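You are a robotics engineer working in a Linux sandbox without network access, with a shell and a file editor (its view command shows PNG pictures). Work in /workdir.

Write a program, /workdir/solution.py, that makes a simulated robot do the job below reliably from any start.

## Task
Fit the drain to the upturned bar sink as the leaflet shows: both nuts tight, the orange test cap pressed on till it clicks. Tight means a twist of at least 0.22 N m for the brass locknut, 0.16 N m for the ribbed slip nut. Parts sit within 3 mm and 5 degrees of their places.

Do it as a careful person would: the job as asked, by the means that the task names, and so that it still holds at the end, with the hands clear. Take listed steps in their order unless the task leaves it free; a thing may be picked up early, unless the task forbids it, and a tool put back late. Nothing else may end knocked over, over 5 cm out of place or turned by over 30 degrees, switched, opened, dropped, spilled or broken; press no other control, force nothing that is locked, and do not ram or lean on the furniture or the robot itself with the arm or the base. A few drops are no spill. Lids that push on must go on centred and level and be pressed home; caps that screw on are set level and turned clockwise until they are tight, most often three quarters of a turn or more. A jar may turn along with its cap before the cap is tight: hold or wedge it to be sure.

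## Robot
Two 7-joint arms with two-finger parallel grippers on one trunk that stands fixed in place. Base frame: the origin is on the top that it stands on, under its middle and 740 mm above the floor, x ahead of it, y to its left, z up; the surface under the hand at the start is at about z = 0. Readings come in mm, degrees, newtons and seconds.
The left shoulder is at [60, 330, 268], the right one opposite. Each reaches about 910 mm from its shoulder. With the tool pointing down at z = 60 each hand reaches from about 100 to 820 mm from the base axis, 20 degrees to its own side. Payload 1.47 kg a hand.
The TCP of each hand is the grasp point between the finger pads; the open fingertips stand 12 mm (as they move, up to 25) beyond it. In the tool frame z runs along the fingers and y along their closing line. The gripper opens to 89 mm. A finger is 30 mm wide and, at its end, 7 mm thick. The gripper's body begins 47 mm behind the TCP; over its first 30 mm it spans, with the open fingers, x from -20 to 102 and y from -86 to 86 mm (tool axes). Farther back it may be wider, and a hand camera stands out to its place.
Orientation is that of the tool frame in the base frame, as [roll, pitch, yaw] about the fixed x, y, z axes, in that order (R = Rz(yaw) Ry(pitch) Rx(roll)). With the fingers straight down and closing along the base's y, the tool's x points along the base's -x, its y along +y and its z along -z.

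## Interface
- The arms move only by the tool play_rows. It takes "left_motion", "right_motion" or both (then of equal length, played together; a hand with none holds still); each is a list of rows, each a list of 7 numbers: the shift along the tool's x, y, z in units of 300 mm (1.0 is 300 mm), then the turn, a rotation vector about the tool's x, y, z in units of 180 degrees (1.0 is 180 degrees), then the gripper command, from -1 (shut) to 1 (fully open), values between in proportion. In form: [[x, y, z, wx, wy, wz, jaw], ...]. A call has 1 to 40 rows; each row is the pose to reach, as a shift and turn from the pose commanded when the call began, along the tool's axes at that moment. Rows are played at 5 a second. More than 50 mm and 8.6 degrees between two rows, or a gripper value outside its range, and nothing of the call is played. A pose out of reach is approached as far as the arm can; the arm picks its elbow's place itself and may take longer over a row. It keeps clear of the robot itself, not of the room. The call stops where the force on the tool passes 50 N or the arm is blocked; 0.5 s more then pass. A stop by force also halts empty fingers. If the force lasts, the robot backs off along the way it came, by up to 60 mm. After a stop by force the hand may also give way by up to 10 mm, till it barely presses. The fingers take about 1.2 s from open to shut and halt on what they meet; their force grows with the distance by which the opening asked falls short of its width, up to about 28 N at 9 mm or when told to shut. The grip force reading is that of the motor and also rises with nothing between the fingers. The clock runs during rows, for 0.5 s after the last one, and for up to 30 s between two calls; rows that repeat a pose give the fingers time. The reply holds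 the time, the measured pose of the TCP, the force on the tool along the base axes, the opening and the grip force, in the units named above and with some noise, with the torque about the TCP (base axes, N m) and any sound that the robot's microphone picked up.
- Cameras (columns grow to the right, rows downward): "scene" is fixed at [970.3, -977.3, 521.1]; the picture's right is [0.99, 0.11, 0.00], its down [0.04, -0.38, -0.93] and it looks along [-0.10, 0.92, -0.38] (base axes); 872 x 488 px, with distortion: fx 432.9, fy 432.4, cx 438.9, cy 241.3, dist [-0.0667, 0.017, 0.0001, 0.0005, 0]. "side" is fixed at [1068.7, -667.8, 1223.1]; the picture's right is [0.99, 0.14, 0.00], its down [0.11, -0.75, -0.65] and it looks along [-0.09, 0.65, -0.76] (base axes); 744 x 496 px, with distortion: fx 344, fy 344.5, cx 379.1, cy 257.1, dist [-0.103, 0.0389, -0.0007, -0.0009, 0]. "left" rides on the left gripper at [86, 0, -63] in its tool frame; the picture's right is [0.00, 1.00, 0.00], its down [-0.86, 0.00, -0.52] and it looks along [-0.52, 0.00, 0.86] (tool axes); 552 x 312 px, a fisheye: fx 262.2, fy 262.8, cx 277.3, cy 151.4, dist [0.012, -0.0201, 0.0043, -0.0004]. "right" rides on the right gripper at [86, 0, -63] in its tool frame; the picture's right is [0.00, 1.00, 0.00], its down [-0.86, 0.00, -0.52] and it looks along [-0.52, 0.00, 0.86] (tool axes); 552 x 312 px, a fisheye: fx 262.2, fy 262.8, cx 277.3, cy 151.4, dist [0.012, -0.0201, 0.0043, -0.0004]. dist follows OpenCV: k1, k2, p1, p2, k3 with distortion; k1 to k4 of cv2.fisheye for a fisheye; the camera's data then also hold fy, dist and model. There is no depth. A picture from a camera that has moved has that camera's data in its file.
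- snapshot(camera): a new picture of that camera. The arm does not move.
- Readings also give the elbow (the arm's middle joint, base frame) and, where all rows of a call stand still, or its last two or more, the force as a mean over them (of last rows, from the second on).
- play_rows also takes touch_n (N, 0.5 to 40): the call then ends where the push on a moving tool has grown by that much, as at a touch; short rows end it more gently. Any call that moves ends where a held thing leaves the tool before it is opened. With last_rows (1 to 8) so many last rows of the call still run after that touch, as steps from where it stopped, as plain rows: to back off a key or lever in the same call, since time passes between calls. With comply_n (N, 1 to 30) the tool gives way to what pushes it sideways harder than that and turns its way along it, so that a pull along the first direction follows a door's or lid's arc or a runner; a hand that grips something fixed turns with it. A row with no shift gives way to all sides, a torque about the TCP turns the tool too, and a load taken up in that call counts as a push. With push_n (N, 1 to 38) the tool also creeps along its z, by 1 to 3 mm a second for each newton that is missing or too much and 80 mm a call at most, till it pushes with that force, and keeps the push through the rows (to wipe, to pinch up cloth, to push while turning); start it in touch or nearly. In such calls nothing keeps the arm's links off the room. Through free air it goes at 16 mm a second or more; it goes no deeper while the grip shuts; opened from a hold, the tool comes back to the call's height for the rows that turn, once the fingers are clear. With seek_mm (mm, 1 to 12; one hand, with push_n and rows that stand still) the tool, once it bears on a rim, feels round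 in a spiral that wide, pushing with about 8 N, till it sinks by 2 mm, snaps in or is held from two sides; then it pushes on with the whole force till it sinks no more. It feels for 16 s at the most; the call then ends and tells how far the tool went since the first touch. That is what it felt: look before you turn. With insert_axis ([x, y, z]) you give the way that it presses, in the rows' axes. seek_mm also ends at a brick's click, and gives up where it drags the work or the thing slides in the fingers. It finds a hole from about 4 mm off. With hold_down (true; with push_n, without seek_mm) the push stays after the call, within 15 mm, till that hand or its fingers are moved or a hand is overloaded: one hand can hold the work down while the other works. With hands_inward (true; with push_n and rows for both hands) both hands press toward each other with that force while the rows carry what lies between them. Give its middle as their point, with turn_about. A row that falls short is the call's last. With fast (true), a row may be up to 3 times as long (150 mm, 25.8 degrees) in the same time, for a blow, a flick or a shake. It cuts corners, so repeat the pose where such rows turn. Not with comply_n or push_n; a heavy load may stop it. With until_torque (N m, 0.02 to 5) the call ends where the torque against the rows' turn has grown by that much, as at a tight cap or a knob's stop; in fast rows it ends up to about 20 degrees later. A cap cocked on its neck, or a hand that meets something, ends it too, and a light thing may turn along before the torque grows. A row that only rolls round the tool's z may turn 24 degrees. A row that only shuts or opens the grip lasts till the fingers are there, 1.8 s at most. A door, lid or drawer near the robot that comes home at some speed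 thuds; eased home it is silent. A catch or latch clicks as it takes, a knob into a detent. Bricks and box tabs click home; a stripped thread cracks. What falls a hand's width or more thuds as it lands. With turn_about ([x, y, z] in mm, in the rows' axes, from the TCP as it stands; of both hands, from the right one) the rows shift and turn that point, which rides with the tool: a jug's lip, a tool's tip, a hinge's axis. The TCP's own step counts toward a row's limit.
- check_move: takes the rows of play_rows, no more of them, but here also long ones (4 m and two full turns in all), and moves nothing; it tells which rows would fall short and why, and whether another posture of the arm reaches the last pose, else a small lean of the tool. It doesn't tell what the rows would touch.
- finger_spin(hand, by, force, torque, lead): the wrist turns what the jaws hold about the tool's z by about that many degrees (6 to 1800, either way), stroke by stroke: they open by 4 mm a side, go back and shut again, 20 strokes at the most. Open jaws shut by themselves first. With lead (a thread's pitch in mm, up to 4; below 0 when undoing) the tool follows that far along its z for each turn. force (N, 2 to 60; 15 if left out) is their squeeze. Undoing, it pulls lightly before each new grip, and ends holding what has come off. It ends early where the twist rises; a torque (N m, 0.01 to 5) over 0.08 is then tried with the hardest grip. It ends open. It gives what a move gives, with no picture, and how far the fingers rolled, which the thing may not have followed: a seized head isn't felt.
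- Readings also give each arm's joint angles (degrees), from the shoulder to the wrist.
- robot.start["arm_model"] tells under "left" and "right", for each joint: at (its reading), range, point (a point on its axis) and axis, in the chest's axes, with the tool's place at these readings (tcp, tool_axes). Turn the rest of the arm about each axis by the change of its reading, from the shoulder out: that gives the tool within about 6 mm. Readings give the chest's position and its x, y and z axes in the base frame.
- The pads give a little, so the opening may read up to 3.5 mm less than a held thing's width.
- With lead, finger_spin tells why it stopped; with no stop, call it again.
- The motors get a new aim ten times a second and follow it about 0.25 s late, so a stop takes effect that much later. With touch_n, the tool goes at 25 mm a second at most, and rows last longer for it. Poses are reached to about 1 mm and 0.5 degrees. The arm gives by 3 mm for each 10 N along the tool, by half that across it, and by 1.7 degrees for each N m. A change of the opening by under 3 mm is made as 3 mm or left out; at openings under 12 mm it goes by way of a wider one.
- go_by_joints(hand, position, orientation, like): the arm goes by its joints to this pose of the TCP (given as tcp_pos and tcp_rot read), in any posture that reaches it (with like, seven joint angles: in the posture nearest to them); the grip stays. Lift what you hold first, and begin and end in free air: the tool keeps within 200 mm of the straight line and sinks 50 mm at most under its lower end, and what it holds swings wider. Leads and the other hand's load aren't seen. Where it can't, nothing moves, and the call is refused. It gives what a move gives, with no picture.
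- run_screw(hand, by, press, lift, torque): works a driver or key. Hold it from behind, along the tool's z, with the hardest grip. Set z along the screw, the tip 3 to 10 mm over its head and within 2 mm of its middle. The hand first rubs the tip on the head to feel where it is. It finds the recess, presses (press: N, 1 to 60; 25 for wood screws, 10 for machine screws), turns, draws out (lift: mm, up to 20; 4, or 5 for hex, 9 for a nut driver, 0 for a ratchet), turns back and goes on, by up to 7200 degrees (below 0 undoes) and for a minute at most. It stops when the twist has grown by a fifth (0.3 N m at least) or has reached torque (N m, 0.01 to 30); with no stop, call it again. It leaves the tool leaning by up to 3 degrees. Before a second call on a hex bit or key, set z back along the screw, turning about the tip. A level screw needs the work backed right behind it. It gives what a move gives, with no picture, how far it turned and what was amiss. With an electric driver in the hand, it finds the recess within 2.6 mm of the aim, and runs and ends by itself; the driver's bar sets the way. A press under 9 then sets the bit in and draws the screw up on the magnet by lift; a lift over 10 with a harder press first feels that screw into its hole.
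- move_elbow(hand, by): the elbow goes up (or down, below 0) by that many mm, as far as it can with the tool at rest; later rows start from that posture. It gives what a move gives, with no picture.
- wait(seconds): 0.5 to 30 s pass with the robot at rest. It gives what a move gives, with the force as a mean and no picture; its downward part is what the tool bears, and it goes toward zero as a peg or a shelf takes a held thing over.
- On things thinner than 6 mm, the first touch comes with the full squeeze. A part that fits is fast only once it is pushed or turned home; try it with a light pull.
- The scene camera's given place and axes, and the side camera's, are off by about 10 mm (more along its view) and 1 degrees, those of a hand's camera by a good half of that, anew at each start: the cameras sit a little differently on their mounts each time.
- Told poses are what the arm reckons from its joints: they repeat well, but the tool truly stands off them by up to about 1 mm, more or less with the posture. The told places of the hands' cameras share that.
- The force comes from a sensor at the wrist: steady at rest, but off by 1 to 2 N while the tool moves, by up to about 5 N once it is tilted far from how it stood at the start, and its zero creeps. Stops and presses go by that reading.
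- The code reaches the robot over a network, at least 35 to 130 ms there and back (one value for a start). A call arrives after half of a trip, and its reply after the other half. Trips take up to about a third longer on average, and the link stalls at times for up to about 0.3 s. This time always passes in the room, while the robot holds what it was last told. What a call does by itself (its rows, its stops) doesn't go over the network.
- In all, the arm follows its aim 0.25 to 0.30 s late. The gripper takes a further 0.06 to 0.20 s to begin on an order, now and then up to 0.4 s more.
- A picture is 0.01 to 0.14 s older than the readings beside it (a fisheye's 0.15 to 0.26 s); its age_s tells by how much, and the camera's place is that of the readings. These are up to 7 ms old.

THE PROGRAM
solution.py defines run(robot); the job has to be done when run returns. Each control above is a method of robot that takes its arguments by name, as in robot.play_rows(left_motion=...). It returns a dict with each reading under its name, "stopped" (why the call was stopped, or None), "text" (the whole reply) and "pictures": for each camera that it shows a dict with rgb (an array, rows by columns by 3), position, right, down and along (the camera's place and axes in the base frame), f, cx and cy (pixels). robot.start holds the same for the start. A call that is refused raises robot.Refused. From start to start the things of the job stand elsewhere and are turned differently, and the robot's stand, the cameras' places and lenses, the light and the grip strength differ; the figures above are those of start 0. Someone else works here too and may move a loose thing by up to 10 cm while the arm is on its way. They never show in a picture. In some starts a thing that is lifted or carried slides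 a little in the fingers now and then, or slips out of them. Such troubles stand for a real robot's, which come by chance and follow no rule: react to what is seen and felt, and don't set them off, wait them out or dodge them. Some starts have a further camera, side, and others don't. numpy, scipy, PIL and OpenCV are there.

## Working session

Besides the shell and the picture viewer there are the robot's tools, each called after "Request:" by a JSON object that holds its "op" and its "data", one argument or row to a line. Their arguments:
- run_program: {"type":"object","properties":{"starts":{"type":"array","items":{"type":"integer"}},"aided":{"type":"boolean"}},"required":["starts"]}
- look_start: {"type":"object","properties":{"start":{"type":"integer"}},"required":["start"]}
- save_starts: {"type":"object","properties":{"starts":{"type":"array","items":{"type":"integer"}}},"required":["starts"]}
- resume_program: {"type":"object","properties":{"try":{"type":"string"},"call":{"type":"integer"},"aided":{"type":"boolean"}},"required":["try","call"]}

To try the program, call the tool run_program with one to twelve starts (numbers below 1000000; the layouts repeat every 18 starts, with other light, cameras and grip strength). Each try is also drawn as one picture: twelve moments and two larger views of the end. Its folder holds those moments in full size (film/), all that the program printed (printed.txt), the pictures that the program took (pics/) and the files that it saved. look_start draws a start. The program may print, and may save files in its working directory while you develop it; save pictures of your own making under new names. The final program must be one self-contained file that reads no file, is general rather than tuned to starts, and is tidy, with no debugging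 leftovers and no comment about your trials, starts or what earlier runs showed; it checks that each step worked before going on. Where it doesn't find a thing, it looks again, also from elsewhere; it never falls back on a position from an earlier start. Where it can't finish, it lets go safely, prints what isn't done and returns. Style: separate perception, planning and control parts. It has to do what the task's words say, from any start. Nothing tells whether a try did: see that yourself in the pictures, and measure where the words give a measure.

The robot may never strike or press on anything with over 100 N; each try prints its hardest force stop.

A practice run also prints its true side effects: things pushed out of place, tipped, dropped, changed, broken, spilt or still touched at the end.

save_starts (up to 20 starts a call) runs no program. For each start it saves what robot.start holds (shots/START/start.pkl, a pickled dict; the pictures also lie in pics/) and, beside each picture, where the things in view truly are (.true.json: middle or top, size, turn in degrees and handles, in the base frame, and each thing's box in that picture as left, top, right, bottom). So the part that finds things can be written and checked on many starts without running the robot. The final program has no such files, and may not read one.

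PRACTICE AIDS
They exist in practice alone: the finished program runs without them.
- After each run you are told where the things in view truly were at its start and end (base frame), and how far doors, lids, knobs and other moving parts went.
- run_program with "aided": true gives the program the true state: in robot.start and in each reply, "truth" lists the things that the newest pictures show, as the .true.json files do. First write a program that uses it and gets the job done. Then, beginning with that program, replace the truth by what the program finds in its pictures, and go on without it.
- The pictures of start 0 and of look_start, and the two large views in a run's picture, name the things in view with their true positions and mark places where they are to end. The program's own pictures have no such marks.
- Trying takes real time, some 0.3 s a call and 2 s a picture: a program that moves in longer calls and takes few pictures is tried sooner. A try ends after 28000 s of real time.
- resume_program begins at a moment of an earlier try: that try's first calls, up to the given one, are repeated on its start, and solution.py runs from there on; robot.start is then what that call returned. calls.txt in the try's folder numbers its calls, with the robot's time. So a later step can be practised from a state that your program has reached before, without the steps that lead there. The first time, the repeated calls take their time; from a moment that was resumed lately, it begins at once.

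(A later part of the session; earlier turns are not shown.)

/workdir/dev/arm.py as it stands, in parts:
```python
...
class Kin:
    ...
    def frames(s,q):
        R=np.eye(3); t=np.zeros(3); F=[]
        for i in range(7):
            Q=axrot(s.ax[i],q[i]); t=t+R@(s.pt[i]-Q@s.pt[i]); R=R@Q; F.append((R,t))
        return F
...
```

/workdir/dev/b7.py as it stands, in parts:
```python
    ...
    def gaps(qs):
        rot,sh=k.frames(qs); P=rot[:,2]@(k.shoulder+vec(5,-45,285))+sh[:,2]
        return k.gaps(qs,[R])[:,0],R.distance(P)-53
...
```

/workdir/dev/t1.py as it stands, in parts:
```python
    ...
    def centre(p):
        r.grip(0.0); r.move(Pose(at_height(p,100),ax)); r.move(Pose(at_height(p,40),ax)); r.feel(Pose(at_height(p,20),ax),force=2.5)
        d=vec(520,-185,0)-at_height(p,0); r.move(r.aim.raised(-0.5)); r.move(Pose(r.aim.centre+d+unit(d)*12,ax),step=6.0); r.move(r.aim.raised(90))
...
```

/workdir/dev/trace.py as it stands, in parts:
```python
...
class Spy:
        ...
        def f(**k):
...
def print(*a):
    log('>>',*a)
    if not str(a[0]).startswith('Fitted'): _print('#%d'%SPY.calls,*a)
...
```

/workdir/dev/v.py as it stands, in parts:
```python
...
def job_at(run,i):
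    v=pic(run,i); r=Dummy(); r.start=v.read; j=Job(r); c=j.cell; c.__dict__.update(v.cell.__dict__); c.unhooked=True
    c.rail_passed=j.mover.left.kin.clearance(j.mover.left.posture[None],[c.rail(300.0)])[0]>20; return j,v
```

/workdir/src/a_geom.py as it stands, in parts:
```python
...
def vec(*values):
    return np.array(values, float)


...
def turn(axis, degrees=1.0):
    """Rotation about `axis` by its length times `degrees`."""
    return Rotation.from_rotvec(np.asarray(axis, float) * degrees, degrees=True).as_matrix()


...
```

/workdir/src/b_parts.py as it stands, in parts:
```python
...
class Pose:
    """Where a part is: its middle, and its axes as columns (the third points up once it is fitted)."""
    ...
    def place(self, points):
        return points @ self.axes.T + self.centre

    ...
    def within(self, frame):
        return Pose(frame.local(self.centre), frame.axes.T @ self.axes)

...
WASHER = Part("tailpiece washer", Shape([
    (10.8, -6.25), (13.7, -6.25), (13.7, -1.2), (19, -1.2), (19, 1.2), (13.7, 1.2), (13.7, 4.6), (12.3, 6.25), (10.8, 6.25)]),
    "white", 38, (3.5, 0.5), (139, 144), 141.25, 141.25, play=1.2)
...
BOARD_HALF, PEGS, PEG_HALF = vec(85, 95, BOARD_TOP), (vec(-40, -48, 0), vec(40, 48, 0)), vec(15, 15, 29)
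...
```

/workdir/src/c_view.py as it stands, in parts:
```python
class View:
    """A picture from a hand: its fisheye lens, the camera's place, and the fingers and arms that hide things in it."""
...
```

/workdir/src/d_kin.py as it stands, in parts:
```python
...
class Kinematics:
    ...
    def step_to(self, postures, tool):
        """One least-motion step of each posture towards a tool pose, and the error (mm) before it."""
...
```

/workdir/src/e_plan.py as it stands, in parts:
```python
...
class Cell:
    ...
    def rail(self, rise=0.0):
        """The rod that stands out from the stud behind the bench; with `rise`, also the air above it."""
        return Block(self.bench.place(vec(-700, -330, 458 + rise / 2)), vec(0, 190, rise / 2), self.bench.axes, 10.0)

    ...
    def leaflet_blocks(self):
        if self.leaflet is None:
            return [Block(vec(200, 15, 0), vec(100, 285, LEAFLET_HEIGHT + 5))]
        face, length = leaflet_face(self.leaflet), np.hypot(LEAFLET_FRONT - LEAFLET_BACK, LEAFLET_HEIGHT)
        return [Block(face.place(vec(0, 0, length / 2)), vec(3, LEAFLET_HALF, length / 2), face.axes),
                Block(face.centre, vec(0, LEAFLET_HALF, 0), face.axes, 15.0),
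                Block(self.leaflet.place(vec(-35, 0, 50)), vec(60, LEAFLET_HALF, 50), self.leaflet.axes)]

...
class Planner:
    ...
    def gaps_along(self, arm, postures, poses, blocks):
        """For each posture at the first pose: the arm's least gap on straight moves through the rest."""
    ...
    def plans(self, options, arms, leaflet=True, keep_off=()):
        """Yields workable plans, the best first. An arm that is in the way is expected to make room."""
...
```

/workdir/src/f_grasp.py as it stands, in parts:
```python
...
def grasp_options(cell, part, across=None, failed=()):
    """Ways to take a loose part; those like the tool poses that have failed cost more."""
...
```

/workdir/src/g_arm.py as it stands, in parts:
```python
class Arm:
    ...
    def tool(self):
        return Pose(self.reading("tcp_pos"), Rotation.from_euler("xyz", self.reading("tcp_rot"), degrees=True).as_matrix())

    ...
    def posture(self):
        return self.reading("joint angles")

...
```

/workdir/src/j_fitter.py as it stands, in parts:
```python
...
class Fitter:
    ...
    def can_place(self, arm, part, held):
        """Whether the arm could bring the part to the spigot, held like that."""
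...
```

```bash
cd /workdir; grep RESULT runs/045_start97/log.txt | cut -c1-220
```

```text
#30 p4 378s RESULT wall p2 touch z 0.3 pressed z 0.2 F 4.8 -> open 0.0 z 2.1 F 6.9 grip 15 | lifted open 0.0 ring [ 523. -185.    1.] -> [ 524. -186.    1.] 0
#48 p6 397s RESULT wall p5 touch z 0.2 pressed z 0.1 F 12.2 -> open 0.0 z 1.7 F 12.8 grip 15 | lifted open 0.0 ring [ 524. -186.    1.] -> [ 525. -187.    1.] 0
#63 p8 413s RESULT wall p9 touch z 0.5 pressed z 0.0 F 20.7 -> open 0.0 z 1.8 F 20.6 grip 15 | lifted open 0.0 ring [ 525. -187.    1.] -> [ 526. -187.    1.] 0
#78 p10 430s RESULT wall p3 soft touch z 0.2 pressed z 0.1 F 7.1 -> open 8.0 z 1.9 F 8.9 grip 0 | lifted open 8.0 ring [ 526. -187.    1.] -> [ 527. -188.    1.] 0
#96 p12 449s RESULT wall p3 roll 5 touch z 2.2 pressed z 2.1 F 6.5 -> open 0.0 z 3.3 F 5.8 grip 15 | lifted open 0.0 ring [ 527. -188.    1.] -> [ 532. -189.    1.] 0
#114 p14 467s RESULT wall p3 roll -5 touch z -2.2 pressed z -2.5 F 4.8 -> open 0.0 z -0.8 F 4.8 grip 15 | lifted open 0.0 ring [ 532. -189.    1.] -> [ 528. -189.    1.] 0
#132 p16 485s RESULT wall p3 lean -20 touch z 0.1 pressed z 0.1 F 6.3 -> open 0.0 z 1.9 F 1.0 grip 14 | lifted open 0.0 ring [ 528. -189.    1.] -> [ 530. -193.    1.] 0
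#150 p18 506s RESULT across lean-30 p3 touch z 0.1 pressed z -0.1 F 6.5 -> open 0.0 z 1.8 F 1.3 grip 17 | lifted open 0.0 ring [ 530. -193.    1.] -> [ 549. -187.    1.] 0
#174 p21 535s RESULT across p9 touch z 0.3 pressed z -0.8 F 16.9 -> open 0.0 z 1.6 F 10.0 grip 17 | lifted open 0.0 ring [ 519. -186.    1.] -> [ 539. -185.    1.] 0
#200 p24 567s RESULT across p5 soft4 touch z 0.2 pressed z -0.3 F 9.8 -> open 57.5 z 1.4 F 15.5 grip 6 | lifted open 54.8 ring [ 518. -186.    1.] -> [ 519. -186.    1.] 0
```

```bash
cd /workdir; cat > dev/b8.py <<'EOF'
exec(open('/workdir/dev/v.py').read())
j,v=job_at('037_start102',32); c=j.cell; m=j.mover; f=j.fitter
print(c.board.centre,[c.board.place(p) for p in PEGS])
for pose in (Pose(vec(402,421,15),turn((17,0,0))),Pose(vec(402,421,15),turn((0,17,0))),Pose(vec(402,423,15.2))):
    c.loose[WASHER]=pose; o=grasp_options(c,WASHER); print(len(o),sorted(round(x.cost) for x in o)[:10])
    t=time.time()
    for p in itertools.islice(m.planner.plans(o,m.arms),8):
        print('  ',p.arm.name,'%.0f/%.0f'%(p.cost,p.option.cost),p.posture.round(),'tilt %.0f'%p.option.poses[-1].tilt,f.can_place(p.arm,WASHER,pose.within(p.option.poses[-1])),'gap',m.planner.gaps_along(p.arm,p.posture[None],p.option.poses,[c.rail()]).round())
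    print(time.time()-t)
EOF
python dev/b8.py
```

```text
[464.74 441.83  -0.  ] [array([521.4, 415.5,  -0. ]), array([408.08, 468.16,  -0.  ])]
8 [11, 11, 14, 14, 14, 14, 22, 22]
0.3713109493255615
0 []
0.14359307289123535
36 [0, 0, 0, 0, 1, 1, 1, 1, 9, 9]
   left 24/11 [-103.  -28.   73.  135.   37.   68.   23.] tilt 168 True gap [26.]
   left 25/11 [-103.  -28.   73.  135.   37.   68. -157.] tilt 168 True gap [26.]
1.089512586593628
```

```bash
cd /workdir; cat > dev/b8.py <<'EOF'
exec(open('/workdir/dev/v.py').read())
View.wood_tone=lambda s:np.zeros(3)
for run,i in (('037_start101',40),('037_start101',41),('037_start104',39),('037_start104',7),('037_start105',47),('037_start106',47),('037_start90',52),('037_start96',35),('037_start103',49),('037_start95',39),('033_start62',22)):
    j,v=job_at(run,i); c=j.cell; a=j.mover.left; k=a.kin; q=a.posture; tool=k.pose(q)
    def null(q):
        rot,sh=k.frames(q[None]); ax=np.einsum('jab,jb->ja',rot[0],k.axes); lv=(tool.centre-np.einsum('jab,jb->ja',rot[0],k.points)-sh[0])/1000
        return np.linalg.svd(np.hstack([np.cross(ax,lv),ax]).T)[2][-1]
    out=[]
    for sgn in (-1,1):
        p=q.copy(); d=null(q); d*=np.sign(d[0])*sgn; line=[]
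        for s in range(1,41):
            n=null(p); d=n*np.sign(n@d); p=p+2*d
            for _ in range(2): p=k.step_to(p[None],tool)[0][0]
            if s%10==0: line.append(p.copy())
        out=line[::-1]+[q] if sgn<0 else out+line
    out=np.array(out); rot,sh=k.frames(out); el=np.einsum('nab,b->na',rot[:,2],k.points[3])+sh[:,2]
    print(run,i,q[:4].round(),'tcp',tool.centre.round()); print('   q0',out[:,0].round().astype(int),'rod',k.gaps(out,[c.rail()])[:,0].round().astype(int),'leaf',k.gaps(out,c.leaflet_blocks())[:,:-1].min(1).round().astype(int),'z',(el[:,2]-el[4,2]).round().astype(int))
EOF
python dev/b8.py
```

```text
037_start101 40 [-95. -12.  86. 134.] tcp [448. 349. 126.]
   q0 [-105 -102 -100  -98  -95  -86  -72  -58  -43] rod [88 54 30 15  8  4  3  2  2] leaf [ 9 29 47 59 62 50 30 14  5] z [-146  -93  -49  -18    0    6    6    6    6]
037_start101 41 [-86. -14.  76. 132.] tcp [448. 350. 151.]
   q0 [-105 -101  -98  -93  -86  -74  -60  -46  -31] rod [90 53 26  9  1 -3 -4 -5 -6] leaf [ 9 27 43 52 48 33 16  6  7] z [-146  -93  -49  -18    0    6    7    8    8]
037_start104 39 [-89. -18.  84. 130.] tcp [449. 367. 151.]
   q0 [-101  -98  -95  -92  -89  -82  -69  -55  -41] rod [98 57 28 10  3  0  0  0  0] leaf [-25  -5   9  17  18  10  -9 -28 -37] z [-162 -107  -60  -24    0   12   14   14   15]
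037_start104 7 [-95. -17. 150.  92.] tcp [433.  21. 322.]
   q0 [-145 -133 -120 -107  -95  -83  -73  -65  -61] rod [ 48  38  29  19   9  -4 -20 -36 -43] leaf [ 58  52  46  39  27   9  -7 -18 -26] z [ -1   1   2   2   0  -4 -11 -27 -53]
037_start105 47 [-96. -16. 128. 105.] tcp [471.  15. 219.]
   q0 [-148 -134 -121 -108  -96  -86  -79  -76  -76] rod [ 35  31  26  19  11   0 -11 -12  -1] leaf [100 100 100 100  88  69  52  34  17] z [  6   6   5   4   0  -8 -26 -54 -91]
037_start106 47 [-87. -11. 111.  98.] tcp [491.  88. 305.]
   q0 [-140 -126 -113  -99  -87  -80  -79  -80  -84] rod [ 18  16  13  10   3  -7 -12  -2  26] leaf [100 100 100  87  69  54  43  30  17] z [  4   4   4   3   0  -9 -30 -60 -98]
037_start90 52 [-88. -36.  66. 152.] tcp [350. 406. 102.]
   q0 [-109 -105 -100  -95  -88  -78  -66  -54  -41] rod [100 100  74  36   8 -11 -23 -31 -36] leaf [-44   5  37  53  62  63  55  44  34] z [-220 -153  -91  -39    0   24   37   43   47]
037_start96 35 [-97. -12. 127. 108.] tcp [479.  44. 225.]
   q0 [-150 -136 -123 -110  -97  -86  -78  -76  -76] rod [ 27  24  20  16   9   0 -12 -15  -9] leaf [100 100 100 100  82  63  47  34  18] z [  4   3   3   2   0  -6 -20 -45 -80]
037_start103 49 [-129.   -6.  111.  141.] tcp [401. 431.  76.]
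   q0 [-185 -171 -156 -142 -129 -118 -114 -112 -112] rod [11 11 12 13 16 23 34 49 71] leaf [58 52 46 39 31 22 18 10 -2] z [  1   1   1   1   0  -5 -21 -50 -92]
037_start95 39 [-108.  -35.  162.   72.] tcp [472. -46. 277.]
   q0 [-145 -137 -127 -117 -108  -98  -90  -83  -79] rod [100  87  72  57  41  27  16  12  18] leaf [ 42  47  49  46  39  27  12  -2 -13] z [-14  -5   0   2   0  -6 -17 -35 -60]
033_start62 22 [-93. -20.  74. 112.] tcp [558. 409. 299.]
   q0 [-117 -111 -106 -100  -93  -81  -67  -53  -39] rod [100  83  50  25   8   0  -4  -6  -7] leaf [16 36 52 64 65 54 35 21 14] z [-136  -92  -52  -21    0   10   14   15   15]
```

```bash
cd /workdir; ls; wc -l src/*; cat dev/mk.sh; cat dev/ed.py
```

```text
dev
log.txt
pics
runs
shots
solution.py
src
start0
    61 src/a_geom.py
   277 src/b_parts.py
   191 src/c_view.py
    97 src/c_workplace.py
   123 src/c_x_find.py
   106 src/c_y_close.py
   242 src/d_kin.py
   206 src/e_plan.py
   232 src/f_grasp.py
   108 src/g_arm.py
   111 src/h_mover.py
   151 src/i_scout.py
   376 src/j_fitter.py
   104 src/k_job.py
  2385 total
#!/bin/bash
cat src/[a-y]_*.py "$@" > solution.py
def sub(f,*pairs):
    f='/workdir/'+f; s=open(f).read()
    for a,b in zip(pairs[::2],pairs[1::2]):
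        assert s.count(a)==1,(f,a,s.count(a)); s=s.replace(a,b)
    open(f,'w').write(s)
def cut(f,a,b,new):
    f='/workdir/'+f; s=open(f).read(); assert s.count(a)==1,(a,s.count(a)); i=s.index(a); j=s.index(b,i+1) if b else len(s); open(f,'w').write(s[:i]+new+s[j:])
```

```bash
cd /workdir; cat src/a_geom.py src/b_parts.py src/c_view.py src/c_workplace.py
```

```text
import itertools
from contextlib import suppress
from dataclasses import dataclass, field, replace
from functools import cached_property

import cv2
import numpy as np
from scipy import ndimage
from scipy.optimize import least_squares
from scipy.spatial.transform import Rotation

UP = np.array([0.0, 0.0, 1.0])


def vec(*values):
    return np.array(values, float)


def unit(v):
    return v / np.maximum(np.linalg.norm(v, axis=-1, keepdims=True), 1e-12)


def turn(axis, degrees=1.0):
    """Rotation about `axis` by its length times `degrees`."""
    return Rotation.from_rotvec(np.asarray(axis, float) * degrees, degrees=True).as_matrix()


def turn_between(start, end):
    """Rotation vector in degrees, in the base frame, from one orientation to another."""
    return Rotation.from_matrix(end @ np.swapaxes(start, -1, -2)).as_rotvec(degrees=True)


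def heading(degrees):
    return vec(np.cos(np.radians(degrees)), np.sin(np.radians(degrees)), 0.0)


def bearing(v):
    return float(np.degrees(np.arctan2(v[1], v[0])))


def wrap(degrees, period=360.0):
    return (degrees + period / 2) % period - period / 2


def pointing_down(yaw):
    """Tool orientation with the fingers straight down and the camera on the side `yaw`."""
    return np.column_stack([heading(yaw), heading(yaw - 90.0), -UP])


def at_height(point, z):
    return vec(point[0], point[1], z)


def gap_xy(a, b):
    return float(np.hypot(a[0] - b[0], a[1] - b[1]))


def frame_on(axis):
    """Orthonormal frame whose third column is `axis`."""
    side = unit(np.cross(vec(0, 1, 0) if abs(axis[1]) < 0.9 else vec(1, 0, 0), axis))
    return np.column_stack([side, np.cross(axis, side), axis])


class Shape:
    """A solid of revolution. The profile (radius, height) runs anticlockwise; `flats` makes the outside a polygon."""
    CELL = 0.2

    def __init__(self, profile, flats=0):
        self.profile, self.flats = np.array(profile, float), flats
        self.radius = self.profile[:, 0].max()
        self.low, self.high = self.profile[:, 1].min(), self.profile[:, 1].max()
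        along = unit(np.roll(self.profile, -1, axis=0) - self.profile)
        self.normals = np.column_stack([along[:, 1], -along[:, 0]])
        self.section = np.zeros((int((self.high - self.low) / self.CELL) + 3, int(self.radius / self.CELL) + 3), np.uint8)
        cv2.fillPoly(self.section, [np.round((self.profile - (0, self.low)) / self.CELL + (0, 1)).astype(np.int32)], 1)
        self.section = ndimage.binary_erosion(self.section)

    def contains(self, points):
        column = np.hypot(points[..., 0], points[..., 1]) / self.CELL + 0.5
        row = (points[..., 2] - self.low) / self.CELL + 1.5
        rows, columns = self.section.shape
        return self.section[np.clip(row, 0, rows - 1).astype(int), np.minimum(column, columns - 1).astype(int)]

    def hides(self, points, eye):
        """Whether the solid stands between each point and the eye, all in its own frame."""
        ray = unit(eye - points)
        middle = vec(0, 0, (self.low + self.high) / 2)
        reach = np.hypot(self.radius, (self.high - self.low) / 2)
        depths = np.sum((middle - points) * ray, axis=1)[:, None] + np.arange(-reach, reach, 0.9)
        return np.any(self.contains(points[:, None] + ray[:, None] * depths[..., None]) & (depths > 0.6), axis=1)

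    def lowest(self, pose):
        return pose.centre[2] + np.min(self.profile[:, 1] * pose.axis[2] - self.profile[:, 0] * np.hypot(*pose.axis[:2]))

    def bounds(self, pose):
        half = vec(self.radius, self.radius, (self.high - self.low) / 2)
        return Block(pose.place(vec(0, 0, (self.high + self.low) / 2)), half, pose.axes, cylinder=True)

    def ring(self, radius, height, angles):
        """Points round the axis and the level directions that the surface faces there."""
        facing = angles
        if self.flats and radius == self.radius:
            pitch = 2 * np.pi / self.flats
            facing = (np.floor(angles / pitch) + 0.5) * pitch
            radius = radius / np.cos(angles - facing)
        points = np.column_stack([radius * np.cos(angles), radius * np.sin(angles), np.full(len(angles), height)])
        return points, np.column_stack([np.cos(facing), np.sin(facing), np.zeros(len(angles))])

    def depth_in(self, pose, blocks):
        """How deep the solid would reach into the blocks."""
        rims = np.vstack([self.ring(radius, height, np.radians(np.arange(0, 360, 15)))[0] for radius, height in self.profile])
        return max(0.0, *(-block.distance(pose.place(rims)).min() for block in blocks))

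    def edges(self, eye):
        """Edges seen from the eye: points, tangents, and the outward direction where they end the silhouette."""
        found = []
        angles = np.radians(np.arange(3.75, 360, 7.5))
        for i, (radius, height) in enumerate(self.profile):
            if radius > 0:
                points, out = self.ring(radius, height, angles)
                before, after = (out * n[0] + UP * n[1] for n in self.normals[[i - 1, i]])
                seen = [np.sum((eye - points) * n, axis=1) > 0 for n in (before, after)]
                outward = (before + after) * (seen[0] != seen[1])[:, None]
                found.append([a[seen[0] | seen[1]] for a in (points, np.cross(UP, out), outward)])
            next_radius, next_height = self.profile[(i + 1) % len(self.profile)]
            distance = np.hypot(eye[0], eye[1])
            if not self.flats and radius == next_radius and next_height - height > 4 and distance > 1.2 * radius:
                grazing = np.arctan2(eye[1], eye[0]) + np.arccos(radius / distance) * vec(-1, 1)
                for level in np.arange(height + 1.5, next_height - 1, 2.0):
                    points, out = self.ring(radius, level, grazing)
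                    found.append([points, np.tile(UP, (2, 1)), out])
        points, tangents, outward = (np.vstack(column) for column in zip(*found))
        seen = ~self.hides(points, eye)
        return points[seen], tangents[seen], outward[seen]

    def surface(self, eye):
        """Points spread over the outer faces that the eye sees."""
        found = []
        angles = np.radians(np.arange(7.5, 360, 15))
        for a, b, normal in zip(self.profile, np.roll(self.profile, -1, axis=0), self.normals):
            count = int(np.linalg.norm(b - a) / 8) + 1
            if normal[0] > -0.5 and np.linalg.norm(b - a) > 1.9:
                for t in (np.arange(count) + 0.5) / count:
                    points, out = self.ring(*(a + (b - a) * t), angles)
                    found.append(points[np.sum(unit(eye - points) * (out * normal[0] + UP * normal[1]), axis=1) > 0.3])
        points = np.vstack(found)
        return points[~self.hides(points, eye)]


@dataclass
class Pose:
    """Where a part is: its middle, and its axes as columns (the third points up once it is fitted)."""
    centre: np.ndarray
    axes: np.ndarray = field(default_factory=lambda: np.eye(3))

    @property
    def axis(self):
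        return self.axes[:, 2]

    @property
    def tilt(self):
        return float(np.degrees(np.arccos(np.clip(self.axis[2], -1, 1))))

    def place(self, points):
        return points @ self.axes.T + self.centre

    def local(self, points):
        return (points - self.centre) @ self.axes

    def nudged(self, change, axes=np.eye(3)):
        """Shifted by the first three numbers and turned by the last three (degrees), both along the given axes."""
        return Pose(self.centre + axes @ change[:3], turn(axes @ change[3:6]) @ self.axes)

    def raised(self, height):
        return Pose(self.centre + height * UP, self.axes)

    def drawn_back(self, distance):
        return Pose(self.centre - distance * self.axis, self.axes)

    def reversed(self):
        """Turned end for end about the upright."""
        return Pose(self.centre, turn(UP, 180) @ self.axes)

    def tilted_to(self, tilt):
        return Pose(self.centre, turn(heading(bearing(self.axis) + 90), tilt - self.tilt) @ self.axes)

    def within(self, frame):
        return Pose(frame.local(self.centre), frame.axes.T @ self.axes)

    def carried_by(self, frame):
        return Pose(frame.place(self.centre), frame.axes @ self.axes)


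class Assembly:
    """Shapes that move as one, each with its pose in the assembly's frame."""

    def __init__(self, members):
        self.members = members

    def edges(self, eye):
        found = []
        for shape, pose in self.members:
            points, tangents, outward = shape.edges(pose.local(eye))
            points = pose.place(points)
            hidden = [other.hides(at.local(points), at.local(eye)) for other, at in self.members if other is not shape]
            seen = ~np.any([np.zeros(len(points)), *hidden], axis=0)
            found.append((points[seen], tangents[seen] @ pose.axes.T, outward[seen] @ pose.axes.T))
        return tuple(np.vstack(column) for column in zip(*found))


@dataclass
class Block:
    """An obstacle: a box, or an upright cylinder in that box, whose faces are pushed out by `radius`."""
    centre: np.ndarray
    half: np.ndarray
    axes: np.ndarray = field(default_factory=lambda: np.eye(3))
    radius: float = 0.0
    cylinder: bool = False

    @staticmethod
    def capsule(a, b, radius):
        a, b = np.asarray(a, float), np.asarray(b, float)
        return Block((a + b) / 2, vec(0, 0, np.linalg.norm(b - a) / 2), frame_on(unit(b - a)), radius)

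    def distance(self, points):
        local = np.abs((points - self.centre) @ self.axes)
        if self.cylinder:
            local[..., :2] = np.linalg.norm(local[..., :2], axis=-1, keepdims=True) * vec(1, 0)
        d = local - self.half
        return np.linalg.norm(np.maximum(d, 0.0), axis=-1) + np.minimum(d.max(axis=-1), 0.0) - self.radius

    def hides(self, points, eye):
        """Whether the line from the eye to each point passes through the block's bounding box."""
        start, rays, half = (eye - self.centre) @ self.axes, (points - eye) @ self.axes + 1e-9, self.half + self.radius
        near, far = (-np.sign(rays) * half - start) / rays, (np.sign(rays) * half - start) / rays
        return np.maximum(near.max(axis=-1), 0.0) < np.minimum(far.min(axis=-1), 1.0)


class Sheet:
    """A flat convex polygon, its corners anticlockwise from above, with points spread along its border."""

    def __init__(self, corners, spacing):
        corners = np.array(corners, float)
        sides = list(zip(corners, np.roll(corners, -1, axis=0)))
        shares = [(np.arange(n) + 0.5) / n for n in (int(np.linalg.norm(b - a) / spacing) + 1 for a, b in sides)]
        self.points = np.vstack([a + (b - a) * t[:, None] for (a, b), t in zip(sides, shares)])
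        self.tangents = np.vstack([np.tile(unit(b - a), (len(t), 1)) for (a, b), t in zip(sides, shares)])
        self.outward = np.cross(self.tangents, unit(np.cross(corners[1] - corners[0], corners[2] - corners[1])))

    def edges(self, eye):
        return self.points, self.tangents, self.outward


def fingertip(opening):
    """How far the fingertips stand beyond the TCP: they swing on 55 mm links."""
    return np.sqrt(55.0 ** 2 - (opening / 2 - 9.0) ** 2) - 30.0


def finger_balls(opening):
    """Centres (tool frame) and radii of spheres that fill the fingers and their links."""
    tip, balls = fingertip(opening), []
    for side, x in itertools.product((-1, 1), (-11, -4, 4, 11)):
        balls += [(x, side * (opening / 2 + r), tip - back, r) for back, r in ((3.5, 3.5), (9, 4), (15, 4.5), (22, 5), (30, 6), (40, 7))]
        balls += [(x / 2, side * (opening / 2 + out), tip - back, 12) for out, back in ((14, 50), (20, 64))]
    balls = np.array(balls)
    return balls[:, :3], balls[:, 3]


def ring_shape(inner, outer, height, flats=0):
    return Shape([(inner, -height / 2), (outer, -height / 2), (outer, height / 2), (inner, height / 2)], flats)


@dataclass(eq=False)
class Part:
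    name: str
    shape: Shape
    colour: str
    width: float          # across the fingers
    overlap: tuple        # how far the fingertips reach past the band: wanted, and at least
    release: tuple        # heights of its middle between which it may be let go on the spigot
    rest: float           # height of its middle once it has been let go there
    seat: float           # height of its middle once it is fitted
    band: float = 0.0     # where the pads hold it, above its middle
    offset: float = 0.0   # of the fingers from its axis, where it is taken by its wall
    flat: tuple = (0, 180)  # tilts at which it lies on a flat top
    play: float = 0.75    # how far off the middle it still goes on

    def __eq__(self, other):
        return isinstance(other, Part) and self.name == other.name

    def __hash__(self):
        return hash(self.name)

    def flattened(self, pose):
        """The nearest pose in which it can lie on a flat top."""
        return pose.tilted_to(min(self.flat, key=lambda tilt: abs(tilt - pose.tilt)))


@dataclass
class Thread:
    """How a nut is screwed down."""
    twist: float    # N m that it is tightened to; well over what the job asks, since the reading is noisy
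    enough: float   # N m that will do where the fingers slip or the sink turns along before that
    lean: float     # of the tool, to keep the palm off what stands above the nut
    overlap: float  # how far the fingertips reach past the nut's middle
    strokes: tuple  # degrees that one stroke may turn, the best first
    pace: float     # degrees a row
    pitch: float = 2.15


LEAFLET_HALF, LEAFLET_HEIGHT, LEAFLET_BACK, LEAFLET_FRONT = 210.0, 265.0, -53.0, 96.0
LEAFLET = Sheet([(LEAFLET_FRONT, -LEAFLET_HALF, 0), (LEAFLET_FRONT, LEAFLET_HALF, 0),
                 (LEAFLET_BACK, LEAFLET_HALF, LEAFLET_HEIGHT), (LEAFLET_BACK, -LEAFLET_HALF, LEAFLET_HEIGHT)], 14)
BENCH_DEPTH, BENCH_WIDTH = 795.0, 1215.0
BENCH = Sheet([(0, 0, 0), (-BENCH_DEPTH, 0, 0), (-BENCH_DEPTH, -BENCH_WIDTH, 0), (0, -BENCH_WIDTH, 0)], 30)
SINK_RIM = Sheet([(135, -120, 2), (135, 120, 2), (120, 135, 2), (-120, 135, 2), (-135, 120, 2), (-135, -120, 2),
                  (-120, -135, 2), (120, -135, 2)], 22)
SPIGOT = Shape([(15.15, -43.7), (22.9, -40), (22.9, -24.3), (19.2, -20.3), (19.2, -11.9), (19.65, -11.9), (19.65, 0), (15.15, 0)])
SPIGOT_TOP, BOWL_TOP, BOWL_HALF, RIM_HALF = 140.0, 100.0, 115.0, 135.0
GASKET = Part("rubber gasket", ring_shape(23.6, 29.8, 4), "black", 11, (1.4, -1.0), (139, 152), 102, 102, offset=24.2, play=1.4)
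FRICTION_RING = Part("friction ring", ring_shape(23.5, 29.8, 2), "red", 60, (7.0, -1.0), (111, 124), 105, 105)
FRICTION_RING_BY_WALL = replace(FRICTION_RING, width=11, overlap=(1.0, -1.0), release=(139, 152), offset=24.2, play=1.4)
LOCKNUT = Part("locknut", ring_shape(23.05, 28.5, 10.8, flats=8), "brass", 57, (6.5, 0.0), (117, 124), 120.5, 111.5)
WASHER = Part("tailpiece washer", Shape([
    (10.8, -6.25), (13.7, -6.25), (13.7, -1.2), (19, -1.2), (19, 1.2), (13.7, 1.2), (13.7, 4.6), (12.3, 6.25), (10.8, 6.25)]),
    "white", 38, (3.5, 0.5), (139, 144), 141.25, 141.25, play=1.2)
< truncated lines 327-347 >
        self.dist = [*picture["dist"][::-1], 1.0]
        axes = np.column_stack([picture["right"], picture["down"], picture["along"]])
        self.told = self.frame = Pose(np.array(picture["position"], float), Rotation.from_matrix(axes).as_matrix())
        self.tool, self.opening, self.screens = tool, opening, list(screens)
        smooth = cv2.GaussianBlur(self.image, (0, 0), 0.6)
        self.slope = [cv2.Scharr(smooth, cv2.CV_32F, *order, scale=1 / 32) for order in ((1, 0), (0, 1))]
        self.light = cv2.GaussianBlur(self.image.mean(axis=2), (0, 0), 3)
        self.wood = self.wood_tone() if wood is None else wood

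    def remount(self, mount):
        """Correct the told place of the camera by a shift and a turn in its own axes."""
        self.frame = Pose(np.zeros(3)).nudged(mount).carried_by(self.told)
        return self

    def project(self, points):
        local = self.frame.local(points)
        off = np.hypot(local[..., 0], local[..., 1]) + 1e-9
        angle = np.minimum(np.arctan2(off, local[..., 2]), 1.5)
        return local[..., :2] * (angle * np.polyval(self.dist, angle ** 2) / off)[..., None] * self.focal + self.middle

    def ground(self, pixels, height):
        """Where the rays through the pixels meet a level plane; far away for rays that do not."""
        flat = (pixels - self.middle) / self.focal
        angles = np.linspace(0, 1.4, 100)
        angle = np.interp(np.linalg.norm(flat, axis=-1, keepdims=True), angles * np.polyval(self.dist, angles ** 2), angles)
        rays = np.concatenate([unit(flat) * np.sin(angle), np.cos(angle)], axis=-1) @ self.frame.axes.T
        return self.frame.centre + rays * (self.frame.centre[2] - height) / np.maximum(-rays[..., 2:], 0.02)

    def shows(self, points):
        """Whether each point lies in the picture and is not behind a finger or a screen."""
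        pixels = self.project(points)
        inside = np.all((pixels > 2) & (pixels < vec(*self.image.shape[1::-1]) - 3), axis=-1)
        inside &= np.linalg.norm(pixels - self.middle, axis=-1) < self.image.shape[1] * 0.5 - 6
        centres, radii = finger_balls(self.opening)
        centres, rays = self.tool.place(centres) - self.frame.centre, points - self.frame.centre
        lengths = np.linalg.norm(rays, axis=-1, keepdims=True)
        ahead = rays / lengths @ centres.T
        along = np.minimum(ahead, lengths)
        inside &= np.all(np.sum(centres ** 2, axis=1) + along * (along - 2 * ahead) > (radii + 1.0) ** 2, axis=-1)
        for screen in self.screens:
            inside &= ~screen.hides(points, self.frame.centre)
        return inside

    def coarse_pixels(self):
        rows, columns = self.image.shape[:2]
        return np.stack(np.meshgrid(np.arange(1.5, columns, 4), np.arange(1.5, rows, 4)), axis=-1)

    def full_size(self, mask):
        return cv2.resize(mask.astype(np.uint8), self.image.shape[1::-1], interpolation=cv2.INTER_NEAREST) > 0

    @cached_property
    def open_pixels(self):
        """Mask of the pixels that show the room rather than the robot."""
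        return self.full_size(ndimage.binary_erosion(self.shows(self.ground(self.coarse_pixels(), 0.0))))

    @cached_property
    def tones(self):
        """For each pixel, in logarithms: redness, yellowness and brightness."""
        red, green, blue = np.moveaxis(np.log(cv2.GaussianBlur(self.image, (0, 0), 0.5) + 8.0), 2, 0)
        return np.dstack([red - green, green - blue, green])

    def wood_tone(self):
        """The tones of the bench top: the commonest among the yellower pixels before the robot."""
        pixels = self.coarse_pixels()
        ground = self.ground(pixels, 0.0)
        near = (np.linalg.norm(ground - vec(420, 0, 0), axis=-1) < 600) & self.shows(ground)
        tones = sample(self.tones, pixels)[near]
        tone = np.median(tones[tones[:, 1] > np.percentile(tones[:, 1], 65)], axis=0)
        for _ in range(4):
            tone = np.median(tones[np.linalg.norm((tones - tone)[:, :2], axis=1) < 0.1], axis=0)
        return tone

    def edge_strength(self, pixels, normals):
        """Contrast across the given directions; `pixels` has a row of samples for each direction."""
        across = sum(sample(s, pixels) * normals[:, None, i, None] for i, s in enumerate(self.slope))
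        return np.linalg.norm(across, axis=-1)


def sample(image, pixels):
    pixels = np.atleast_2d(pixels).astype(np.float32)
    values = cv2.remap(image, pixels.reshape(len(pixels), -1, 2), None, cv2.INTER_LINEAR, borderMode=cv2.BORDER_REPLICATE)
    return values.reshape(pixels.shape[:-1] + image.shape[2:])


class Outline:
    """The edges of a shape as they should appear in a view."""

    def __init__(self, shape, pose, view, others=()):
        points, tangents, outward = shape.edges(pose.local(view.frame.centre))
        seen = unobstructed(pose.place(points), view, others)
        self.view, self.points = view, points[seen]
        self.pixels = view.project(pose.place(self.points))
        along = unit(view.project(pose.place(self.points + 0.1 * tangents[seen])) - self.pixels)
        self.normals = np.column_stack([along[:, 1], -along[:, 0]])
        self.outer = np.linalg.norm(outward[seen], axis=1) > 0
        out = view.project(pose.place(self.points + 0.1 * outward[seen])) - self.pixels
        self.normals[np.sum(out * self.normals, axis=1) < 0] *= -1

    def nearest_edges(self, reach):
        """Offset (pixels) along each normal to the best edge within reach, and a weight for it."""
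        steps = np.arange(-reach - 0.5, reach + 0.6, 0.5)
        strength = self.view.edge_strength(self.pixels[:, None] + self.normals[:, None] * steps[:, None], self.normals)
        left, middle, right = strength[:, :-2], strength[:, 1:-1], strength[:, 2:]
        peaks = middle * (middle >= left) * (middle > right)
        best = np.argmax(np.sqrt(peaks) * np.exp(-(steps[1:-1] / reach) ** 2), axis=1)
        a, b, c, height = (v[np.arange(len(best)), best] for v in (left, middle, right, peaks))
        offsets = steps[1:-1][best] + 0.25 * np.clip((c - a) / np.maximum(2 * b - a - c, 1e-3), -1, 1)
        return offsets, self.saturate(height[:, None], self.pixels[:, None])[:, 0]

    def saturate(self, strength, pixels):
        contrast = (strength / (sample(self.view.light, pixels) + 25.0)) ** 2
        return contrast / (contrast + 0.05 ** 2)

    def support(self, shifts):
        """Mean edge evidence (0 to 1) for the outline moved by each shift in the picture."""
        pixels = self.pixels[:, None] + shifts
        return self.saturate(self.view.edge_strength(pixels, self.normals), pixels).mean(axis=0)

    def agreement(self):
        """Share of the outline that lies on edges of the picture."""
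        offsets, weights = self.nearest_edges(2.0)
        return float(np.mean(weights * np.exp(-(offsets / 0.9) ** 2)))


def agreement(shape, pose, views):
    outlines = [Outline(shape, pose, view) for view in views]
    return np.mean([outline.agreement() if len(outline.points) > 8 else 0.0 for outline in outlines])


def unobstructed(points, view, others):
    seen = view.shows(points)
    for shape, pose in others:
        seen &= ~shape.hides(pose.local(points), pose.local(view.frame.centre))
    return seen


MOUNT_SLACK = vec(5, 5, 8, 0.5, 0.5, 0.5)


def fit(shape, pose, views, slack, others=(), axes=np.eye(3), mount=None, reaches=(4, 3, 2, 1.5, 1.5)):
    """The pose that lays the shape's edges on those of the views.

    `slack` is how far each of the six coordinates may stray (mm, degrees, along `axes`). With `mount`,
    the camera's mount is fitted too, and corrected in place.
    """
    slack = np.array([*slack, *(() if mount is None else MOUNT_SLACK)], float)
    state = np.array([*np.zeros(6), *(() if mount is None else mount)])

    def misses(values):
        moved = pose.nudged(values, axes)
        for view in views if mount is not None else ():
            view.remount(values[6:])
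        return np.concatenate([np.sum((o.view.project(moved.place(o.points)) - o.pixels) * o.normals, axis=1) for o in outlines])

    for reach in reaches:
        outlines = [o for o in (Outline(shape, pose.nudged(state, axes), view, others) for view in views) if len(o.points) > 8]
        if not outlines:
            break
        offsets, weights = (np.concatenate(column) for column in zip(*(o.nearest_edges(reach) for o in outlines)))
        jacobian = np.column_stack([misses(state + 0.05 * step) / 0.05 for step in np.eye(len(state))])
        change = np.zeros(len(state))
        for scale in (reach, reach / 2, reach / 3, reach / 4):
            trust = weights / (1 + ((jacobian @ change - offsets) / scale) ** 2) ** 2
            normal = jacobian.T * trust @ jacobian + np.diag(slack ** -2)
            change = np.linalg.solve(normal, jacobian.T @ (trust * offsets) - state / slack ** 2)
        state = state + change
        misses(state)
    if mount is not None:
        mount[:] = state[6:]
    return pose.nudged(state, axes)


def slide_onto(shape, pose, view, reach, others=()):
    """The pose, moved level by up to `reach` mm, at which the outline finds most edges."""
    outline = Outline(shape, pose, view, others)
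    if len(outline.points) < 12:
        return pose
    step = np.linalg.norm(pose.centre - view.frame.centre) / view.focal[0]
    grid = np.arange(-reach, reach + step, step)
    moves = np.array([(x, y, 0) for x in grid for y in grid if np.hypot(x, y) <= reach])
    support = outline.support(view.project(pose.centre + moves) - view.project(pose.centre))
    return Pose(pose.centre + moves[np.argmax(support)], pose.axes)


def ramp(values, zero, one):
    return np.clip((values - zero) / (one - zero), 0.0, 1.0)


def wood_map(view):
    """For each pixel: how much it looks like the bench top (0 to 1), and whether it counts at all."""
    return np.dstack([ramp(view.tones[..., 1] - view.wood[1], -0.11, 0.0), view.open_pixels]).astype(np.float32)


def search_border(sheet, views, middle, spread, yaws, wooden):
    """The level pose at which the sheet's border parts wood from other things best, and how well (0 to 1)."""
    maps, best = [wood_map(view) for view in views], (-np.inf, middle, 0.0)
    for step, stride in ((20.0, 3), (5.0, 1)):
        grid = best[1] + np.array([(x, y, 0) for x in np.arange(-spread, spread + 1, step) for y in np.arange(-spread, spread + 1, step)])
        pairs = sheet.points[::stride] + vec(-1, 1)[:, None, None] * (0.7 * step + 4) * sheet.outward[::stride]
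        best = (-np.inf,)
        for yaw in yaws:
            contrast, count = np.zeros(len(grid)), np.full(len(grid), 0.4 * pairs.shape[1])
            for view, likeness in zip(views, maps):
                values = sample(likeness, view.project(grid[:, None, None] + pairs @ turn(UP, yaw).T))
                counts = values[..., 1].min(axis=1)
                contrast += np.sum((values[:, 0, :, 0] - values[:, 1, :, 0]) * counts, axis=1)
                count += counts.sum(axis=1)
            scores = (1 if wooden else -1) * contrast / count
            best = max(best, (scores.max(), grid[np.argmax(scores)], yaw), key=lambda found: found[0])
        spread, yaws = 30.0, best[2] + (yaws[1] - yaws[0]) * np.arange(-1, 1.1, 0.25)
    return Pose(best[1], turn(UP, best[2])), best[0]


LEVEL_SLACK = (10, 10, 0.01, 0.01, 0.01, 2)


def find_leaflet(views):
    pose, score = search_border(LEAFLET, views, vec(280, 100, 0), 320, np.arange(-70, 71, 6.0), wooden=False)
    return fit(LEAFLET, pose, views, LEVEL_SLACK), score


def find_bench(views, leaflet):
    """The bench's front left corner; the leaflet stands on it and faces about the same way.

    The floor and the cupboards beside it may be of wood too, so its two ends are found by their edges alone.
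    """
    middle, yaw = leaflet.place(vec(520, 620, 0)), bearing(leaflet.axes[:, 0])
    rough = search_border(BENCH, views, middle, 260, yaw + np.arange(-16, 17, 2.0), wooden=True)[0]
    rough = fit(BENCH, rough, views, LEVEL_SLACK)
    shifted = [Pose(rough.place(vec(0, y, 0)), rough.axes) for y in range(-400, 401, 4)]
    return fit(BENCH, max(shifted, key=lambda pose: agreement(BENCH, pose, views)), views, LEVEL_SLACK)


def find_sink(views, middle):
    pose, score = search_border(SINK_RIM, views, at_height(middle, 0), 260, np.arange(0, 90, 7.5), wooden=False)
    return fit(SINK_RIM, pose, views, LEVEL_SLACK).raised(SPIGOT_TOP), score


def find_board(views, middle, cell_size=2.5, reach=330):
    """The board with the two pegs, by the faint lines that its four sides draw on the wood; and how well (0 to 1)."""
    steps = np.arange(-reach, reach, cell_size)
    grid = np.dstack([*np.meshgrid(middle[0] + steps, middle[1] + steps), np.full((len(steps),) * 2, BOARD_TOP)])
    slopes, seen = [], []
    for view in views:
        light = cv2.GaussianBlur(sample(view.tones, view.project(grid))[..., 2], (0, 0), 0.8)
        slopes.append(np.dstack(np.gradient(light)[::-1]))
        seen.append(sample(view.open_pixels.astype(np.float32), view.project(grid)) > 0.5)
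    best = (-1.0,)
    for yaw in range(0, 180, 3):
        axes, score = turn(UP, yaw), 1.0
        for across in (0, 1):
            contrast = np.square(np.array(slopes) @ axes[:2, across])
            lines = np.sum(seen * contrast / (contrast + 0.02 ** 2), axis=0) / np.maximum(np.sum(seen, axis=0), 1)
            for side in (-1, 1):
                kernel = np.zeros((111, 111), np.float32)
                points = BOARD.points[BOARD.outward[:, across] * side > 0.5] @ axes.T / cell_size + 55.5
                kernel[points[:, 1].astype(int), points[:, 0].astype(int)] = 1 / len(points)
                score = score * np.maximum(cv2.filter2D(lines, -1, kernel, borderType=cv2.BORDER_CONSTANT), 0.0) ** 0.25
        where = np.unravel_index(np.argmax(score), score.shape)
        best = max(best, (score[where], Pose(at_height(grid[where], 0), axes)), key=lambda found: found[0])
    return fit(BOARD, best[1], views, LEVEL_SLACK, reaches=(2, 1.5)), best[0]


def calibrate(views, sink):
    """The correction of a hand camera's mount, and the sink's place, from views of the bare spigot."""
    alone = [fit(SPIGOT, slide_onto(SPIGOT, sink, view, 22), [view], (5, 5, 3, 0.01, 0.01, 0.01)) for view in views]
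    pixels = [view.project(pose.centre) for view, pose in zip(views, alone)]

    def misses(values):
        centre = at_height(values[6:], SPIGOT_TOP)
        seen = [view.remount(values[:6]).project(centre) - pixel for view, pixel in zip(views, pixels)]
        return np.concatenate([*seen, 0.3 * values[:6] / MOUNT_SLACK])

    values = least_squares(misses, np.concatenate([np.zeros(6), sink.centre[:2]]), loss="soft_l1").x
    misses(values)
    mount, sink = values[:6], Pose(at_height(values[6:], SPIGOT_TOP), sink.axes)
    for _ in range(3):
        sink = fit(SPIGOT, sink, views, (5, 5, 0.01, 0.01, 0.01, 0.01), mount=mount)
    return mount, sink
```

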